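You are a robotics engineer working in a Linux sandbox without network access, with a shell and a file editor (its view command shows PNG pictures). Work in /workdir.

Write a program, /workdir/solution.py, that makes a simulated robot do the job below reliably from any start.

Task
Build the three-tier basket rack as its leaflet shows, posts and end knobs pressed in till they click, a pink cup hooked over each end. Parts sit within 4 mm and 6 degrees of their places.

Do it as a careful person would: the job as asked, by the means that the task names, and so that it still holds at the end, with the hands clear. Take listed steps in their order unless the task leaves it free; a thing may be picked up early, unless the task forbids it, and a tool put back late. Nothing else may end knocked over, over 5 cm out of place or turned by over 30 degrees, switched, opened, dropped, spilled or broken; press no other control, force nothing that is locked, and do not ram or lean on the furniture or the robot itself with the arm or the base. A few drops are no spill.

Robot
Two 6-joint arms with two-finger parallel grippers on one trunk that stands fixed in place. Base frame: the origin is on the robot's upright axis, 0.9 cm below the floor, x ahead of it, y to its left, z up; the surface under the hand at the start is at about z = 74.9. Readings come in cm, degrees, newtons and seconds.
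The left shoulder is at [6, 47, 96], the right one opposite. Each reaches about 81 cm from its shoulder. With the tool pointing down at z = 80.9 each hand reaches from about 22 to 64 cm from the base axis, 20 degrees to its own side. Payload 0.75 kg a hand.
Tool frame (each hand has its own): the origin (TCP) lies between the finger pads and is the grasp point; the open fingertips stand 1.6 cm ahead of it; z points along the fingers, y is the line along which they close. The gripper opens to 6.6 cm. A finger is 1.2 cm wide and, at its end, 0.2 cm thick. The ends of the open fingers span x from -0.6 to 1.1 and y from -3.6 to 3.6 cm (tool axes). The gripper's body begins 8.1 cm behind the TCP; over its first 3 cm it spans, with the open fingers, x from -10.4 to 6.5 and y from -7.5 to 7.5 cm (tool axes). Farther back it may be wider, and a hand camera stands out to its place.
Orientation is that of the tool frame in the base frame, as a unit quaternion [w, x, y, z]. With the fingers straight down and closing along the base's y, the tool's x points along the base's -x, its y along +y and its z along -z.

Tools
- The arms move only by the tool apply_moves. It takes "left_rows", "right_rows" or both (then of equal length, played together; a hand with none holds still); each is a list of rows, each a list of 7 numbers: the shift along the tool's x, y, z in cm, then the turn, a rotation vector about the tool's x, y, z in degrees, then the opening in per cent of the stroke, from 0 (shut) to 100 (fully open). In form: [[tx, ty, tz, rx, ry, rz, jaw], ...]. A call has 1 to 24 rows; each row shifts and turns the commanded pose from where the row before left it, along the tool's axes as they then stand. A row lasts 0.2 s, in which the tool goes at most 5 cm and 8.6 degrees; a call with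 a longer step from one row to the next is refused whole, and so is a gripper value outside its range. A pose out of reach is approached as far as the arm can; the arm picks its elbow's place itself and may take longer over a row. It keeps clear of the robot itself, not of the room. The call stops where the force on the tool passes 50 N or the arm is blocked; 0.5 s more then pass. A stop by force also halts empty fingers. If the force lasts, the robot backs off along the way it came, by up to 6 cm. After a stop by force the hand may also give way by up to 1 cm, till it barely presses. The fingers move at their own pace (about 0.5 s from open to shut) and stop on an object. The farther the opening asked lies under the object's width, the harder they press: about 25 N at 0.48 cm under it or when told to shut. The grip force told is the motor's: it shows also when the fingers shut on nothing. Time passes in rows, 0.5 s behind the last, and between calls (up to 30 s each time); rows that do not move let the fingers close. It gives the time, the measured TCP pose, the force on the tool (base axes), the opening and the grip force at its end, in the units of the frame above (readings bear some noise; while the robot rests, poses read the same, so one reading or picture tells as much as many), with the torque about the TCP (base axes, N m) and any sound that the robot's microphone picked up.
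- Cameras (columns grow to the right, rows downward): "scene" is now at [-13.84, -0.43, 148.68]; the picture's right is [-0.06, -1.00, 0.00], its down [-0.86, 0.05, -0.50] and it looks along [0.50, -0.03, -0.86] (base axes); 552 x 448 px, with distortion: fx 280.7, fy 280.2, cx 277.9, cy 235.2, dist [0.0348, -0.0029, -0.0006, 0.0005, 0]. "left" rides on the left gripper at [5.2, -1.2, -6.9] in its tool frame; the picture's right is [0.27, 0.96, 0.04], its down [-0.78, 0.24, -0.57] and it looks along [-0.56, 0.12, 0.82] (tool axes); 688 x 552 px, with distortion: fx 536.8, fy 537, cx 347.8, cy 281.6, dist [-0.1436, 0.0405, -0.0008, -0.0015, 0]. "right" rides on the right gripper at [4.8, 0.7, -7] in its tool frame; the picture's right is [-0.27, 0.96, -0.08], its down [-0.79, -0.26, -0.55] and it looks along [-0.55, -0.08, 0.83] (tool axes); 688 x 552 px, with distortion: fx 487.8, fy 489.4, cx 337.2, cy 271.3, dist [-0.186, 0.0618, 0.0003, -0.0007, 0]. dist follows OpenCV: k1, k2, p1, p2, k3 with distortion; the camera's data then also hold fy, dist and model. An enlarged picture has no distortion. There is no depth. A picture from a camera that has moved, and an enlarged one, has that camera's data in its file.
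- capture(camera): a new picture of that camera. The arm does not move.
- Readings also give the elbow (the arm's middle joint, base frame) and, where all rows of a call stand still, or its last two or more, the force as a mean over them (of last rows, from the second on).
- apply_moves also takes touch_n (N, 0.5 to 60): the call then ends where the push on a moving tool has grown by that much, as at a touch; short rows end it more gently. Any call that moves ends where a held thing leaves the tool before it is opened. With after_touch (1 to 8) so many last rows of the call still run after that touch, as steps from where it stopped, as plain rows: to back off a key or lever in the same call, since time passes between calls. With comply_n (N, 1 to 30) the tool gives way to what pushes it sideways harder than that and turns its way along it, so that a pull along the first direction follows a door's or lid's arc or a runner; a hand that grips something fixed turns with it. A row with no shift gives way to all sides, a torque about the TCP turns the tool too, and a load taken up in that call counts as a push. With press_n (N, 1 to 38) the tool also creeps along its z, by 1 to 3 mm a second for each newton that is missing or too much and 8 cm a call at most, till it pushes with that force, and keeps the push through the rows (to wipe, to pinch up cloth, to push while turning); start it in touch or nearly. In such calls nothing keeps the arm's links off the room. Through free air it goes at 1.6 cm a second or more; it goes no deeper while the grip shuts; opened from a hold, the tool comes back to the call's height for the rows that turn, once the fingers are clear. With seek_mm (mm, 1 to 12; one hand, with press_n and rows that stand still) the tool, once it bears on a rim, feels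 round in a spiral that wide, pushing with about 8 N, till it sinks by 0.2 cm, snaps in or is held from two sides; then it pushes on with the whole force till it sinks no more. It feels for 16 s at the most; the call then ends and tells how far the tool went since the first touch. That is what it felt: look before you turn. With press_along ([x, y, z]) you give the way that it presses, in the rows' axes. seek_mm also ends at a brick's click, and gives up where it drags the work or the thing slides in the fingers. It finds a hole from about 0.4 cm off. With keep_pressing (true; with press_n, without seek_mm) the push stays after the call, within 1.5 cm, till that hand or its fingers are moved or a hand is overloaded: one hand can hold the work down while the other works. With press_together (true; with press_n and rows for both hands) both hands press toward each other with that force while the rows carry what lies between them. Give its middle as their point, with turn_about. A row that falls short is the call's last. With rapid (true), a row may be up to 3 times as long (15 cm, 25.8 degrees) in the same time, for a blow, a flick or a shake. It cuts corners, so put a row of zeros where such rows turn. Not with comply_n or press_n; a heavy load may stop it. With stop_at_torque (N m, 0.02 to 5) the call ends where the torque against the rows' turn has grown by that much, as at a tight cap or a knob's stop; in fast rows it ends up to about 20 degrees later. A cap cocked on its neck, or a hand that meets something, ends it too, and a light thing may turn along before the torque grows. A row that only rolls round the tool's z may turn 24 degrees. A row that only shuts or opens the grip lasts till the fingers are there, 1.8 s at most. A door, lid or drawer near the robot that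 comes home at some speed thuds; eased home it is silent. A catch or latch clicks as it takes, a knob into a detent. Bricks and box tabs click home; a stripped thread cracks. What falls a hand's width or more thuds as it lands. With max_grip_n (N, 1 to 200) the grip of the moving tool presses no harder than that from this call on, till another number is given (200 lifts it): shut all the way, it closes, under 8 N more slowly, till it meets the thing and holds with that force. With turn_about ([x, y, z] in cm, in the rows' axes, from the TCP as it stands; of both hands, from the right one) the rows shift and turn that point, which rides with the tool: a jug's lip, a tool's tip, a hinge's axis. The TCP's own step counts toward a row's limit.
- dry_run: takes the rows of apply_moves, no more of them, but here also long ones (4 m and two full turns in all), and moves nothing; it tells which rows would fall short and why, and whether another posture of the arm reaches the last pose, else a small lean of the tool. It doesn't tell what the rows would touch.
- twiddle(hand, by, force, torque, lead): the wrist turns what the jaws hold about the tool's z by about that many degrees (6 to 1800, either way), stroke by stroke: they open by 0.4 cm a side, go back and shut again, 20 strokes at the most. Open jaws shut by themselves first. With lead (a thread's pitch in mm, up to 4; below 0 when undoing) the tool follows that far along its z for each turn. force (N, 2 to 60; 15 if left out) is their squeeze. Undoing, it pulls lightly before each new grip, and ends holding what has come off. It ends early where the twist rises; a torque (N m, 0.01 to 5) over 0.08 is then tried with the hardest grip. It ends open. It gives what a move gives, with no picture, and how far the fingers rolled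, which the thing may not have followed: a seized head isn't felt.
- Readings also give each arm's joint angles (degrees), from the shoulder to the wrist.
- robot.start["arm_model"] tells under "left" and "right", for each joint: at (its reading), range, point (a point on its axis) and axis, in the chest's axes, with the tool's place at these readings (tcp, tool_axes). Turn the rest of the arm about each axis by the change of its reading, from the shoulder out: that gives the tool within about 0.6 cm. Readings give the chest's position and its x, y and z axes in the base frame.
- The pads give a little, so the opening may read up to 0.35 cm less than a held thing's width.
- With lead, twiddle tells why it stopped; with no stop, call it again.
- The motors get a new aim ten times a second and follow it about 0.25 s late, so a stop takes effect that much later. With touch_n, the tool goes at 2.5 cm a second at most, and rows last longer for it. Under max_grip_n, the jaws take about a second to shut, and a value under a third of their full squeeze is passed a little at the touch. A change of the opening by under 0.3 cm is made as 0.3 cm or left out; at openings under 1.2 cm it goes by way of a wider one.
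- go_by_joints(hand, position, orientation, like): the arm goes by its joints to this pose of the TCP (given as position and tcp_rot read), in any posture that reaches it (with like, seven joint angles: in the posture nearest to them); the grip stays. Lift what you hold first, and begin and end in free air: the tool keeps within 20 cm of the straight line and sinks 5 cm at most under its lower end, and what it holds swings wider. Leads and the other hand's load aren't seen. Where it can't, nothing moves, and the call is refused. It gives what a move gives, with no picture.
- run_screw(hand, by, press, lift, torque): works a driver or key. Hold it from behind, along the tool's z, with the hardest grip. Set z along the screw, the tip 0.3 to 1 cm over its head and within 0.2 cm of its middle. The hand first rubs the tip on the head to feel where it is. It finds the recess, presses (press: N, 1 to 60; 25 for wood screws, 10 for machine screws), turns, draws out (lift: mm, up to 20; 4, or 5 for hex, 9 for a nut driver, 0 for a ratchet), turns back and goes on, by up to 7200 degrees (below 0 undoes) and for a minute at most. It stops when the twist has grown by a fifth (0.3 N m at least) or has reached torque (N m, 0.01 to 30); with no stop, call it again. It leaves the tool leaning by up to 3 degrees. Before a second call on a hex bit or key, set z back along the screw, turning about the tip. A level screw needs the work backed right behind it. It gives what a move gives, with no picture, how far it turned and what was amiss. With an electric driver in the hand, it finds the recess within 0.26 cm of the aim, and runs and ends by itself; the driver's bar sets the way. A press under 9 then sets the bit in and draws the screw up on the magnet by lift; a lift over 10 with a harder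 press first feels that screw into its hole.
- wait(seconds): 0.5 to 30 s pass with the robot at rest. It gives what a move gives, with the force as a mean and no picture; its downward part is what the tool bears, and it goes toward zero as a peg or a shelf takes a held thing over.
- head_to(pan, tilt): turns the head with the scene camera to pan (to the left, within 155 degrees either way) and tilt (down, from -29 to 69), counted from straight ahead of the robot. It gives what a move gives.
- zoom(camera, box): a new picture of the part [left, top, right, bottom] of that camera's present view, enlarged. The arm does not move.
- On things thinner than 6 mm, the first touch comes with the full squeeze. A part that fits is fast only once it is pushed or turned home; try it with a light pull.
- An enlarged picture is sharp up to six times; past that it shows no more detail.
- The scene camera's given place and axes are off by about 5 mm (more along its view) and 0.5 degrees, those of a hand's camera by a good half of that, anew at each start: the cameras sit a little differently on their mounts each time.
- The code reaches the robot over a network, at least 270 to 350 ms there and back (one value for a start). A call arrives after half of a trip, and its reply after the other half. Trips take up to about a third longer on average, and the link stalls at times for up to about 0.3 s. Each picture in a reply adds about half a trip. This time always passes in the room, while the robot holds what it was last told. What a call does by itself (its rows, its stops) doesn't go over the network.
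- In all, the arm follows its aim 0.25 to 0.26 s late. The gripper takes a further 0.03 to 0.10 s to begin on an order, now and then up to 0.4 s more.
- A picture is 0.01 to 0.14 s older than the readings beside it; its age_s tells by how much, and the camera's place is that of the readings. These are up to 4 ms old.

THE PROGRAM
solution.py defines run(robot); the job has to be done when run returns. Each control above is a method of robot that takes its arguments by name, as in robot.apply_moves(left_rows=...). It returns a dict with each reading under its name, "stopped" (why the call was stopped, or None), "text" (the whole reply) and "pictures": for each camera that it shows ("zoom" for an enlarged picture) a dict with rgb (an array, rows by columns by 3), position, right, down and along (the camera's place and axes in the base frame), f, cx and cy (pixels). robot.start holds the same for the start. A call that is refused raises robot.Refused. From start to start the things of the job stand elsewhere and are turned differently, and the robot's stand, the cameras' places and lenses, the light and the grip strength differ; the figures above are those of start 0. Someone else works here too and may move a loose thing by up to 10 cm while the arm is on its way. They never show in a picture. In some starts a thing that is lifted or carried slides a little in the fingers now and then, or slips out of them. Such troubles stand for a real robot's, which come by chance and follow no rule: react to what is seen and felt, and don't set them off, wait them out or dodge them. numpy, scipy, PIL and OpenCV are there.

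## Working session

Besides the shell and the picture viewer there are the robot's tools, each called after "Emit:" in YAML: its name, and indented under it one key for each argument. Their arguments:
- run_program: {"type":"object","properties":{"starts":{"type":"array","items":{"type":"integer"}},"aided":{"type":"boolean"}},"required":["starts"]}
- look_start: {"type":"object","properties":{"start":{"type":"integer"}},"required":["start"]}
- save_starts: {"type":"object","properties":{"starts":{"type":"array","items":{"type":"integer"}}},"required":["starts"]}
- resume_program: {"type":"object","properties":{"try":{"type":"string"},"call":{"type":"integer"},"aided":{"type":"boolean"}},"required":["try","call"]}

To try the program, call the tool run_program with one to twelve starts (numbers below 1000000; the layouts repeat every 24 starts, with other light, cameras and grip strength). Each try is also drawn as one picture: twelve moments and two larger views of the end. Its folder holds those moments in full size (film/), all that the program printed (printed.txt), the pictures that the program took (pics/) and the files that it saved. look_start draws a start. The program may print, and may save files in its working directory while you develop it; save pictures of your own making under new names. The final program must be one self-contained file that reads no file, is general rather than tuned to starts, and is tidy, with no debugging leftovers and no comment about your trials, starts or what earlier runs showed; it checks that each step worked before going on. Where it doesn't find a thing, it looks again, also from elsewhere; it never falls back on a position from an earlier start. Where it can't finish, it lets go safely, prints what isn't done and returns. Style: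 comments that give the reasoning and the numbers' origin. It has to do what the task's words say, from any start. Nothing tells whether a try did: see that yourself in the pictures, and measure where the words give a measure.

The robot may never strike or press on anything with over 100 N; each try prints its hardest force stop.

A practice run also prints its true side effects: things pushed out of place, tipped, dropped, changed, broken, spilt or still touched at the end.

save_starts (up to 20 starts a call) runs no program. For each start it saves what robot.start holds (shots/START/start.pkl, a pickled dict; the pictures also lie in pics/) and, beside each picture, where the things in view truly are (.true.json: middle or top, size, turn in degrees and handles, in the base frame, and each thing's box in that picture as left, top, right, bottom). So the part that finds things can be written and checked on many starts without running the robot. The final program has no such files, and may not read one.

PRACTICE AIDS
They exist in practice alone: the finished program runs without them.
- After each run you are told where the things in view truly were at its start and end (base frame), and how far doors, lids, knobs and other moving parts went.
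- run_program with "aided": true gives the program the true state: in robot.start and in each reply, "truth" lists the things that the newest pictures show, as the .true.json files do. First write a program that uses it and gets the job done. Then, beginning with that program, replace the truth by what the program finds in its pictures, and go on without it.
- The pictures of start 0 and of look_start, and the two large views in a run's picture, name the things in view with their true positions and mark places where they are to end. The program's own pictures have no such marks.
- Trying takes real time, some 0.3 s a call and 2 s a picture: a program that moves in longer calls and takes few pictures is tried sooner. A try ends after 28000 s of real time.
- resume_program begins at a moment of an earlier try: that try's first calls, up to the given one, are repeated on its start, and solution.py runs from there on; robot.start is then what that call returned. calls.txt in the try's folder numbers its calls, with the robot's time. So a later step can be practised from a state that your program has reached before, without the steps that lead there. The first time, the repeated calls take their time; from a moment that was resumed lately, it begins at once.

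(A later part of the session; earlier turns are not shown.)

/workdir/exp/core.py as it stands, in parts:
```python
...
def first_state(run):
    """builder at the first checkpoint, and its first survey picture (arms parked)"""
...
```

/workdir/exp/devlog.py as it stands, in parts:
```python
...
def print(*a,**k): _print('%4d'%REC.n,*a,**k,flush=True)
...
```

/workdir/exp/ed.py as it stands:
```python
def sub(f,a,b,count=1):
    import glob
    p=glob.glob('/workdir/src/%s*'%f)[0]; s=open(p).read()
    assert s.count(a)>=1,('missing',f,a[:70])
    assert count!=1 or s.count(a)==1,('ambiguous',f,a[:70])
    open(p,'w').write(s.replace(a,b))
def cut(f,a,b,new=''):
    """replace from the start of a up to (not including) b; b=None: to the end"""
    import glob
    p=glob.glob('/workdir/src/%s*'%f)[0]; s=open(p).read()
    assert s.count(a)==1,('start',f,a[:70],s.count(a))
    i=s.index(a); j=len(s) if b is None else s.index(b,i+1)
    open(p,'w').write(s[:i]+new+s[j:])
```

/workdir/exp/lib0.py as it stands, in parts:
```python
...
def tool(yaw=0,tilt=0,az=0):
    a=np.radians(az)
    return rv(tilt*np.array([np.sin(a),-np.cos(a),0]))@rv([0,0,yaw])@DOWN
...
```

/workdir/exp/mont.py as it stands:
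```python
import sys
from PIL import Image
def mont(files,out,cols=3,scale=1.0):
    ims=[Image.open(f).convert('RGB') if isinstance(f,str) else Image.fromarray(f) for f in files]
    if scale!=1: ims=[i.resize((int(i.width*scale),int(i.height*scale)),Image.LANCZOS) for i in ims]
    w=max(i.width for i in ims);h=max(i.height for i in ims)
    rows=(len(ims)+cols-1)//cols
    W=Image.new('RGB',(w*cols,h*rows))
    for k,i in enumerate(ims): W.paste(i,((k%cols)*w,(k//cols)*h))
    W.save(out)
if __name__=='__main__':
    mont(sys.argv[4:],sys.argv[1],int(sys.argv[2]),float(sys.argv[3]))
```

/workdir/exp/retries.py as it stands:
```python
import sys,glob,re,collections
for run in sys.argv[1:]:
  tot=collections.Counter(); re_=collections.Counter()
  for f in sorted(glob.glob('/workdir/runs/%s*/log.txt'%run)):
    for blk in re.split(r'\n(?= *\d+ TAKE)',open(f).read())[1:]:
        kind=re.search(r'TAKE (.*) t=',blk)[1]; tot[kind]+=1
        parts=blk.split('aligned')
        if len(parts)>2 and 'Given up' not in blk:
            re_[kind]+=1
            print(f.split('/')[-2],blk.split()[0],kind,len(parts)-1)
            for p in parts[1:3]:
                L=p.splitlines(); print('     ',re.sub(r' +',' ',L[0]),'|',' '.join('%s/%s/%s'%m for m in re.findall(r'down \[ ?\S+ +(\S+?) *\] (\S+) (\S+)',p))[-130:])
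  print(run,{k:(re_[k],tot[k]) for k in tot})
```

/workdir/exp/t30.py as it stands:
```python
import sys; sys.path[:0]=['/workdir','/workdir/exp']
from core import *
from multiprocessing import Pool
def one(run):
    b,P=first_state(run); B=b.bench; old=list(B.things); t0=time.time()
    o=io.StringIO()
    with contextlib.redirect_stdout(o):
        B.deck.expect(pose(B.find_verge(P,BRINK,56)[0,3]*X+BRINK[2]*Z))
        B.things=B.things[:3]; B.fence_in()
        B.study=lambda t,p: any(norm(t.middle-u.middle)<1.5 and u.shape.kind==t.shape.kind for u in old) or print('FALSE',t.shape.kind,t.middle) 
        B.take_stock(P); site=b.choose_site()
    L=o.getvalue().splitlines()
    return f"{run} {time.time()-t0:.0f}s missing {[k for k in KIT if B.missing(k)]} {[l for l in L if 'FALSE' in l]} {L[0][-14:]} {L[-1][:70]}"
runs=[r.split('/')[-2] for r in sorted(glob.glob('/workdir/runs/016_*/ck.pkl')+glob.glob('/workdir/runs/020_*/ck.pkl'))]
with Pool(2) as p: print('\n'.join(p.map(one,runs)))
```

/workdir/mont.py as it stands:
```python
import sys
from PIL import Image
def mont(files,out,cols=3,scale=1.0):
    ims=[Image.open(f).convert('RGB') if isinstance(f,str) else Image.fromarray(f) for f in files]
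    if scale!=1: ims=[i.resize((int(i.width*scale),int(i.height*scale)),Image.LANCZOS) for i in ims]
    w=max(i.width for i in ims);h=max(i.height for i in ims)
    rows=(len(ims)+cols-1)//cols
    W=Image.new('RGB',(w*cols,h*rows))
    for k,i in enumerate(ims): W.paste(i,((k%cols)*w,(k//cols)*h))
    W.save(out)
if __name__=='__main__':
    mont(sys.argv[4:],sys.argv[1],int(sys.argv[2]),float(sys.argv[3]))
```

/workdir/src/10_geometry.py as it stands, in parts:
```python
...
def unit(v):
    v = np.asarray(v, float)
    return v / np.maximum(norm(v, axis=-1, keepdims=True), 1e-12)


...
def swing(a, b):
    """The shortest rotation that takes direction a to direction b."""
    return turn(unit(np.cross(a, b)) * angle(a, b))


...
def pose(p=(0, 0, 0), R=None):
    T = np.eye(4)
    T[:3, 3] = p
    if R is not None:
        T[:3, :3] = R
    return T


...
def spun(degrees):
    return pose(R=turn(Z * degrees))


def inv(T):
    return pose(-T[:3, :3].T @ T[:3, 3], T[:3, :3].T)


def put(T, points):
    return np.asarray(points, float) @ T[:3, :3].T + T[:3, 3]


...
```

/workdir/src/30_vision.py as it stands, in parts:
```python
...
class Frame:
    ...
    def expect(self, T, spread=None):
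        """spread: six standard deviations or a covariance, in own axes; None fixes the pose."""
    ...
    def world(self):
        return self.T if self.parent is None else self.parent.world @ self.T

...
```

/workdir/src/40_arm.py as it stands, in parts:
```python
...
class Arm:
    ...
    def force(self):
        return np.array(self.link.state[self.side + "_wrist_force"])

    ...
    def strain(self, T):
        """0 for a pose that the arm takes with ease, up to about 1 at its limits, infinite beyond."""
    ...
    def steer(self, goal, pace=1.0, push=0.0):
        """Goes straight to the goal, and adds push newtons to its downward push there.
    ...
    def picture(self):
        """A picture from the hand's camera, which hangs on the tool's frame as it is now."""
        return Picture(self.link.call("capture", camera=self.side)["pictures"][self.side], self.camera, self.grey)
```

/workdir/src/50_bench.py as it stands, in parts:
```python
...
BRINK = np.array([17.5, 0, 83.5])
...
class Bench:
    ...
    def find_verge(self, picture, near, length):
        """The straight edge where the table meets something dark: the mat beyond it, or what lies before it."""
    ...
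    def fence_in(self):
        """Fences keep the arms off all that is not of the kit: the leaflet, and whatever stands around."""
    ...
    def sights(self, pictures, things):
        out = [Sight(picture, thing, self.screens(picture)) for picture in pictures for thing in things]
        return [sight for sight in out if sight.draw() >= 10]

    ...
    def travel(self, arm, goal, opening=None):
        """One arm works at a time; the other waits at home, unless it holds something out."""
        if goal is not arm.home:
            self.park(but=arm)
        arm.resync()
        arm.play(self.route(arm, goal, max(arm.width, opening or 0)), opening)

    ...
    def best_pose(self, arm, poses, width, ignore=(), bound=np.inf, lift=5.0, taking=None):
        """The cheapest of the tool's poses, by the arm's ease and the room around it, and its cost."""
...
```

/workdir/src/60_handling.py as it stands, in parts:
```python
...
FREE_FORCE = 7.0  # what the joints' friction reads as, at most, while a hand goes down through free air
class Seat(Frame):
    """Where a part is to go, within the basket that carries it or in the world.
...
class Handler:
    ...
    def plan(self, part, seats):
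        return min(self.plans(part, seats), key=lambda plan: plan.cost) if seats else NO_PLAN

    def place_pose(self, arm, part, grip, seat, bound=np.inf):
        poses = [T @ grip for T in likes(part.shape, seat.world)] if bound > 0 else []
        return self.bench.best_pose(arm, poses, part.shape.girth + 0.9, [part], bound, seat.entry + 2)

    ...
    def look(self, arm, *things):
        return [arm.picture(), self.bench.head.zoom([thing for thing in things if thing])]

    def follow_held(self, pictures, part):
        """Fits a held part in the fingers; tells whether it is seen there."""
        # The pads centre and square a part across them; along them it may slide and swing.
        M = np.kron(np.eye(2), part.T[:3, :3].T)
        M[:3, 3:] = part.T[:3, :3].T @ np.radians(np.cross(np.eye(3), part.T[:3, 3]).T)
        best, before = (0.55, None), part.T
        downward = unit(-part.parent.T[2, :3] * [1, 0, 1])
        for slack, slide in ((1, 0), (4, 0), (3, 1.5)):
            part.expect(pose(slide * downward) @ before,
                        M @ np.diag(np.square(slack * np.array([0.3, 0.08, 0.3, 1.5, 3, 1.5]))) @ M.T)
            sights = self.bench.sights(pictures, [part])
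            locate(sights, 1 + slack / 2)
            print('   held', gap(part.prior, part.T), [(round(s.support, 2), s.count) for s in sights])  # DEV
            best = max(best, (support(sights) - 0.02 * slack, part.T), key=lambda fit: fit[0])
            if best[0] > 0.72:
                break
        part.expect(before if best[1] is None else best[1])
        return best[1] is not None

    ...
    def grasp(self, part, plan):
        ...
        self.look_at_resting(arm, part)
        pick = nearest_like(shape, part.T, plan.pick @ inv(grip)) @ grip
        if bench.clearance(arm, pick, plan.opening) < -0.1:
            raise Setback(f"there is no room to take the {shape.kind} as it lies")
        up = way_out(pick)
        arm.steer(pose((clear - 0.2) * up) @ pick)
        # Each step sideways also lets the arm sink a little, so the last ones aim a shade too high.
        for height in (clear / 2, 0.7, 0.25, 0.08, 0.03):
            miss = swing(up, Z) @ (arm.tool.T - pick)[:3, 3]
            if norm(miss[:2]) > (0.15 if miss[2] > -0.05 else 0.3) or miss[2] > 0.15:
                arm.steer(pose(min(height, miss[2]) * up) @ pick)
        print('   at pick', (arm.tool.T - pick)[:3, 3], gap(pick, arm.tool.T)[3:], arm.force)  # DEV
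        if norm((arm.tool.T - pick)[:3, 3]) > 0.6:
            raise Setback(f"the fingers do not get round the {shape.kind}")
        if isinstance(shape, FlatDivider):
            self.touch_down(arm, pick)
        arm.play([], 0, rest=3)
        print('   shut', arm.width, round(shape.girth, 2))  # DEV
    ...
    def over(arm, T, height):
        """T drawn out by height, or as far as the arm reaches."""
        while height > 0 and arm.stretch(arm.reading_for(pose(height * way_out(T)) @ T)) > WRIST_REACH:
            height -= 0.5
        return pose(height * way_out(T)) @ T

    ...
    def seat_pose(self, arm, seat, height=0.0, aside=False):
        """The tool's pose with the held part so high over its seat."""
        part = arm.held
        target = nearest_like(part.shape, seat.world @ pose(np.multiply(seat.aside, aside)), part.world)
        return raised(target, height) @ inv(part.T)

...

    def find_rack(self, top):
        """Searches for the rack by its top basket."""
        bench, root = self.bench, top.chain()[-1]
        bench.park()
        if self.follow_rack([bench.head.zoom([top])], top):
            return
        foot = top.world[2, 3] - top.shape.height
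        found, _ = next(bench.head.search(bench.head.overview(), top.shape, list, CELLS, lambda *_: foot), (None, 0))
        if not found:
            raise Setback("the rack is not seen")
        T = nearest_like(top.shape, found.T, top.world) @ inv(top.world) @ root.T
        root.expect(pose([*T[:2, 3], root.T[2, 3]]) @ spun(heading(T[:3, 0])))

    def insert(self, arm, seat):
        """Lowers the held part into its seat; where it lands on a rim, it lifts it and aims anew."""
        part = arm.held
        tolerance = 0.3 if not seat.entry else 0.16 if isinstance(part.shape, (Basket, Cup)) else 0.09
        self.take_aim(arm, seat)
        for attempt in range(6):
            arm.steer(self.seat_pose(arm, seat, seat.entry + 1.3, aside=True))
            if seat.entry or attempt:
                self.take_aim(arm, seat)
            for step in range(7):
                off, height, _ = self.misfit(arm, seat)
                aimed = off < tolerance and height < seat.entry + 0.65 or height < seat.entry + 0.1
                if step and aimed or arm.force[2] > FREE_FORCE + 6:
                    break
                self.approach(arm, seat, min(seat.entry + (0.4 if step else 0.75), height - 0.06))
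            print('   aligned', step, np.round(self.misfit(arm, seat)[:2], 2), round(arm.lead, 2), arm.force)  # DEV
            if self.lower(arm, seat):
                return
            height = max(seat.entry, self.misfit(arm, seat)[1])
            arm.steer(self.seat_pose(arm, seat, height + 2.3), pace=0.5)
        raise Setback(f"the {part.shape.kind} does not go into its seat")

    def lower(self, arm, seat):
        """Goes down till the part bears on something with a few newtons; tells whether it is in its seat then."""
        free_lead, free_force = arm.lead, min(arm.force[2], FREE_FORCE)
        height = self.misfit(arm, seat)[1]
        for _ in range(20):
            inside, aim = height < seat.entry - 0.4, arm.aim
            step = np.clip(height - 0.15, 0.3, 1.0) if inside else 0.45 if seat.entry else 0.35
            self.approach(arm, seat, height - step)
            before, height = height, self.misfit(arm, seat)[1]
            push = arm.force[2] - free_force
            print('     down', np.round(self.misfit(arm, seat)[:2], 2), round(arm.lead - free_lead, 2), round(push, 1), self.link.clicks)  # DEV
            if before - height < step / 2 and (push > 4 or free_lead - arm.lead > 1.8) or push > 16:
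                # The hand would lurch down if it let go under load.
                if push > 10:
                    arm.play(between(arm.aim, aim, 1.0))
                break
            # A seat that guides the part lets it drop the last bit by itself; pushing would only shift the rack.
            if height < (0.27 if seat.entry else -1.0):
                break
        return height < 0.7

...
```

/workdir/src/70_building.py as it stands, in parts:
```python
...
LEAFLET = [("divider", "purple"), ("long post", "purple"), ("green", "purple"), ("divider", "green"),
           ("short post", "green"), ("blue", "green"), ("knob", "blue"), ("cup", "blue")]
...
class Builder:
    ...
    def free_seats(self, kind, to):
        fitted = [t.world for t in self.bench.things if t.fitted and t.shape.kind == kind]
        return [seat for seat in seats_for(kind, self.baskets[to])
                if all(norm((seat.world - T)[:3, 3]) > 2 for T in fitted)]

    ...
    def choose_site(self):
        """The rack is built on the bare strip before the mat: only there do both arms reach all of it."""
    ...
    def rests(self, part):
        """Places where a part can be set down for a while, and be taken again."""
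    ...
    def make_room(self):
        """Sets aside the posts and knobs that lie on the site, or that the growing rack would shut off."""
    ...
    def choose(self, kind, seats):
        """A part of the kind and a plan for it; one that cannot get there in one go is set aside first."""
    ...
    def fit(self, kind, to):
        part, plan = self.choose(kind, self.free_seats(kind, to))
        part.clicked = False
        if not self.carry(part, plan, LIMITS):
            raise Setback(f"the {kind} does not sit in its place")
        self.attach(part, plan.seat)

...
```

```bash
cd /workdir && cat exp/slips.py | head -30; python3 exp/slips.py 016 | cut -c1-150 | head -30; python3 exp/slips.py 020 | cut -c1-150| head -30; grep -n "^def locate" -B42 -A30 src/30_vision.py
```

```text
import glob,re,sys,numpy as np
for f in sorted(glob.glob('/workdir/runs/%s*/log.txt'%sys.argv[1])):
    kind=None;last=None;out=[]
    for l in open(f):
        if 'TAKE' in l: kind=l.split()[2]
        if ' held [' in l:
            v=np.array(re.search(r'\[(.*?)\]',l).group(1).split(),float); n=l.split()[0]
            if (np.linalg.norm(v[:3])>.33 or np.linalg.norm(v[3:])>4) and n!=last: out.append('%s %s %.1f/%.0f'%(n,kind,np.linalg.norm(v[:3]),np.linalg.norm(v[3:]))); last=n
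    print(f.split('/')[3][4:],'; '.join(out))
start0 567 divider 0.3/9; 597 divider 0.3/2; 932 knob 0.5/2; 1038 cup 0.4/1
start1 
start10 224 knob 0.3/4
start12 175 knob 0.2/5; 519 divider 0.4/2; 748 blue 0.5/2; 924 knob 0.3/4; 991 cup 0.4/1; 1045 cup 0.3/3
start13 460 divider 0.4/1; 675 blue 0.5/0
start19 716 blue 0.3/1
start3 162 knob 0.3/23; 266 divider 0.5/0; 497 green 0.8/1; 999 cup 0.4/1
start4 162 knob 1.6/6; 170 knob 0.3/4; 199 purple 0.7/1; 289 divider 0.8/3; 358 divider 0.9/18; 409 divider 1.0/4; 412 divider 0.3/1; 490 divider 1.2/
start5 745 blue 0.6/1
start7 119 knob 0.2/8; 813 knob 0.6/2; 896 cup 0.8/0; 1129 cup 0.5/0
start8 149 purple 0.4/1; 262 long 0.6/1; 473 divider 0.5/2; 504 short 0.7/3; 508 short 0.9/0; 731 blue 0.6/3; 765 knob 0.5/3
start9 168 purple 0.4/2; 478 divider 0.5/1
start14 114 knob 0.2/8; 195 purple 0.5/2; 259 purple 0.5/2; 289 purple 0.7/2; 386 purple 0.4/2
start15 98 knob 1.3/3; 127 knob 1.2/4; 155 purple 0.6/1; 674 blue 0.9/1; 748 knob 1.5/2; 909 cup 1.9/1
start16 109 knob 0.1/6; 166 knob 0.4/0; 312 divider 0.5/2; 346 divider 0.4/2; 559 divider 0.4/2; 588 divider 0.2/12; 595 divider 3.4/12; 632 divider 0
start17 
start21 83 knob 1.4/2; 171 divider 0.5/3; 219 divider 0.7/15; 437 green 0.7/1; 864 knob 0.1/7; 941 cup 0.4/1
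start22 92 knob 1.5/1; 120 knob 1.6/2; 177 knob 1.7/1; 790 knob 1.5/2; 793 knob 1.5/1
start23 424 divider 0.4/0; 454 divider 0.4/1; 623 blue 0.4/3; 849 cup 0.6/0
start26 116 purple 0.5/2; 263 long 2.1/11; 486 short 1.4/5
start28 95 knob 0.2/4; 194 divider 0.5/3; 450 divider 0.4/1; 674 blue 0.4/1
start31 143 purple 0.4/1; 202 purple 0.3/7; 210 purple 0.2/5; 217 purple 0.3/5; 224 purple 0.2/5
start35 129 knob 1.6/1; 442 divider 0.5/1; 825 knob 0.2/8; 832 knob 1.5/2; 874 cup 0.7/1
start44 147 knob 1.5/4
299-            A[slot, slot] = unknown.info
300-            b[slot] = unknown.info @ unknown.lack()
301-        for sight in sights:
302-            if not len(sight.points):
303-                continue
304-            miss, world, slope = sight.misses()
305-            J = np.zeros((len(miss), size))
306-            for sign, chain in ((1, sight.thing.chain()), (-1, sight.picture.chain())):
307-                for frame in chain:
308-                    if frame.unknown in slots:
309-                        W = frame.world
310-                        moment = np.radians(np.cross(world - W[:3, 3], slope))
311-                        own = np.c_[slope @ W[:3, :3], moment @ W[:3, :3]]
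312-                        J[:, slots[frame.unknown]] += sign * own @ frame.effects
313-            weight = sight.weight / (1 + (miss / tolerance) ** 2) ** 2 / EDGE_SIGMA ** 2
314-            A += J.T @ (J * weight[:, None])
315-            b -= J.T @ (miss * weight)
316-        cov = np.linalg.inv(A)
317-        step = cov @ b
318-        for unknown, slot in slots.items():
319-            unknown.move(step[slot])
320-            unknown.cov = cov[slot, slot]
321-
322-
323-def refine(sights, reaches=(7, 4, 2.5, 2.5)):
324-    """Fits the sights' frames, and notes the share of each sight's edges that was found."""
325-    for reach in reaches:
326-        for sight in sights:
327-            sight.snap(reach)
328-        adjust(sights, 0.6 * reach)
329-    for sight in sights:
330-        sight.count = len(sight.points)
331-        if sight.count:
332-            # Without a tint any edge counts, and grain alone makes faint ones: these count less.
333-            worth = sight.weight if sight.thing.shape.tint is None else np.minimum(2 * sight.weight, 1)
334-            sight.support = float(np.mean(worth * (abs(sight.misses()[0]) < sight.tolerance)))
335-
336-
337-def support(sights):
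338-    return sum(s.support * s.count for s in sights) / (sum(s.count for s in sights) + 5)
339-
340-
341:def locate(sights, reach_cm, tries=10, enough=0.88):
342-    """Fits from several first guesses, drawn from the frames' spreads, and keeps the best.
343-
344-    One fit alone can settle a little way along a wall, where most edges still match.
345-    """
346-    frames = unknowns(sights)
347-    first = [frame.T.copy() for frame in frames]
348-    expected = sum(sight.draw() for sight in sights)
349-    fullest = sorted(sights, key=lambda sight: len(sight.points))[-1:]
350-    dice = np.random.default_rng(1)
351-    best = (-np.inf, first)
352-    for attempt in range(tries):
353-        for frame, T in zip(frames, first):
354-            scatter = np.linalg.cholesky(np.linalg.inv(frame.info)) @ dice.normal(size=6)
355-            frame.T = T @ nudge(scatter * (attempt > 2))
356-        if attempt:
357-            # A sight that shows little may slide to the wrong place, so every other guess does without those.
358-            leading = sights if attempt % 2 else fullest
359-            for sight in leading:
360-                sight.slide(reach_cm)
361-            adjust(leading, 200.0)
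362-        refine(sights, (12, 8, 5, 3) if attempt else (6, 4, 3))
363-        share = support(sights) * min(1, sum(sight.count for sight in sights) / (0.8 * expected + 1))
364-        strain = sum(gap(f.prior, f.T) @ f.info @ gap(f.prior, f.T) for f in frames)
365-        if share - 0.002 * strain > best[0]:
366-            best = (share - 0.002 * strain, [frame.T.copy() for frame in frames])
367-        if best[0] > enough:
368-            break
369-    for frame, T in zip(frames, best[1]):
370-        frame.T = T
371-    refine(sights, (3, 2.5))
```

```bash
cd /workdir && cat > /tmp/p.py <<'E'
import sys; sys.path.insert(0,'/workdir/exp')
from ed import *
cut('60','        for slack, slide in ((1, 0), (4, 0), (3, 1.5)):','            sights = self.bench.sights(pictures, [part])','''        # Views of a divider's edge alone tell nothing about that.
        edge_on = isinstance(part.shape, Divider) and all(
            abs(unit(put(inv(part.world), picture.world[:3, 3]))[1]) < 0.25 for picture in pictures)
        for slack, slide in ((1, 0), (4, 0), (3, 1.5))[:1 if edge_on else 3]:
            spread = slack * np.array([0.03, 0.08, 0.03, 1.5, 0.2, 1.5] if edge_on else [0.3, 0.08, 0.3, 1.5, 3, 1.5])
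            part.expect(pose(slide * downward) @ before, M @ np.diag(spread ** 2) @ M.T)
''')
sub('60','''            miss = swing(up, Z) @ (arm.tool.T - pick)[:3, 3]
''','''            if arm.force[2] > FREE_FORCE + 9:
                break
            miss = swing(up, Z) @ (arm.tool.T - pick)[:3, 3]
''')
sub('60','''    def find_rack(self, top):''','''    def show_face(self, arm, seat):
        """Over its slot a divider is edge-on to both cameras, so the wrist rolls it round to see how it is held."""
        bench, hover = self.bench, self.over(arm, self.seat_pose(arm, seat), seat.entry + 5)
        T = bench.best_pose(arm, [hover @ spun(-75), hover @ spun(75)], arm.width, lift=-2)[1]
        if T is not None:
            arm.steer(hover)
            bench.travel(arm, T)
            self.follow_held(self.look(arm, arm.held), arm.held)
            bench.travel(arm, hover)

    def find_rack(self, top):''')
sub('60','''        for attempt in range(6):
            arm.steer(self.seat_pose''','''        for attempt in range(6):
            if isinstance(part.shape, Divider):
                self.show_face(arm, seat)
            arm.steer(self.seat_pose''')
sub('60','''        free_lead, free_force = arm.lead, min(arm.force[2], FREE_FORCE)
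''','''        # After a step upward the friction has yet to turn round, which is no touch.
        free_lead, free_force = min(arm.lead, 0.8), np.clip(arm.force[2], FREE_FORCE / 2, FREE_FORCE)
''')
E
python3 /tmp/p.py; python3 exp/lint.py
cat > /tmp/t.py <<'E'
import sys; sys.path[:0]=['/workdir','/workdir/exp']
from core import *
b,P=first_state('020_start14'); B=b.bench; H=b.handler
B.deck.expect(pose(B.find_verge(P,BRINK,56)[0,3]*X+BRINK[2]*Z)); B.fence_in(); b.site=b.choose_site()
b.laid_out=[Seat(t.T.copy()) for t in B.things[:3]]
def carry(part,plan,limits):
    a=plan.arm; grip=inv(part.T)@plan.pick; x=''
    if isinstance(part.shape,Divider):
        place=H.place_pose(a,part,grip,plan.seat)[1]; hover=H.over(a,place,plan.seat.entry+5)
        x=(hover[2,3]-place[2,3], B.best_pose(a,[hover@spun(-75),hover@spun(75)],.2,lift=-2)[0],a.strain(hover))
    print(part.shape.kind,a.side,round(plan.cost,2),part.middle,plan.seat.world[:3,3],x)
    part.expect(plan.seat.world); part.sunk=False; return True
b.carry=carry
b.make_room(); p,plan=b.choose('purple',[b.site]); carry(p,plan,0); print([s.T[:3,3] for s in b.rests(p)]); p.fitted=True; b.baskets['purple']=p; b.make_room()
for kind,to in LEAFLET:
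    while b.free_seats(kind,to): b.fit(kind,to)
E
time python3 /tmp/t.py
```

```text
verge [17.28  0.   83.5 ] 179.8980290288596 [(1.0, 150)]
site [27.   -5.   78.93] brink [17.28  0.   83.5 ] gap 0.6753973790742442
knob left 3.69 [35.76  9.76 76.21] [28.83 33.36 75.38] 
knob left 0.43 [39.9   1.36 76.94] [23.34 33.35 75.43] 
knob right 0.33 [40.29 -3.78 76.94] [ 32.37 -29.24  75.43] 
purple left 0.81 [54.39  1.7  77.46] [27.   -5.   78.93] 
[array([54.39,  1.7 , 79.93])]
divider right 0.05 [ 40.83 -21.87  77.48] [27.2  -8.42 77.13] (8.754064219630607, 0.001882349012659787, 0.0)
divider right 0.06 [ 44.44 -21.    77.49] [26.81 -1.58 77.13] (8.754064219630607, 0.0010820922529492282, 0.0)
long post left 0.0 [40.82 20.66 80.25] [33.61  5.67 78.93] 
long post left 0.07 [41.83 15.4  80.24] [19.24  4.86 78.93] 
long post left 0.58 [45.14 26.94 80.24] [ 20.39 -15.67  78.93] 
long post left 0.72 [44.13 32.19 80.24] [ 34.77 -14.86  78.93] 
green left 0.07 [58.44 29.15 77.04] [27.   -5.   90.24] 
divider right 0.05 [ 51.71 -19.3   77.47] [27.2  -8.42 88.44] (8.754064219630607, 0.001882349012659781, 0.0)
divider right 0.06 [ 48.06 -20.13  77.49] [26.81 -1.58 88.44] (8.754064219630607, 0.07958896636951993, 0.07642899023907003)
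short post left 0.0 [47.05 16.38 79.11] [19.24  4.86 90.24] 
short post left 0.01 [39.8  25.92 79.1 ] [33.61  5.67 90.24] 
short post left 0.48 [46.07 21.64 79.11] [ 20.39 -15.67  90.24] 
short post left 0.77 [38.81 31.18 79.1 ] [ 34.77 -14.86  90.24] 
blue right 0.13 [ 64.53 -25.25  77.06] [27.   -5.   99.29] 
knob left 1.09 [28.83 33.66 75.35] [ 20.39 -15.67  99.29] 
knob right 0.11 [ 32.37 -29.24  75.74] [ 34.77 -14.86  99.29] 
knob left 0.33 [23.34 33.35 75.74] [33.61  5.67 99.29] 
knob left 0.38 [39.5   6.49 76.95] [19.24  4.86 99.29] 
cup right 0.05 [ 51.7  -34.68  77.84] [ 27.73 -17.99  99.22] 
cup right 0.03 [ 44.39 -37.03  77.83] [ 26.59  -5.02 100.89] 
cup left 0.37 [27.   -5.   98.35] [26.27  7.99 99.22] 
real	3m46.776s
user	3m46.696s
sys	0m0.136s
```

```bash
cd /workdir && cp -r src bak/src_021 && ./mk
wc -l solution.py
```

```text
2682 solution.py
```

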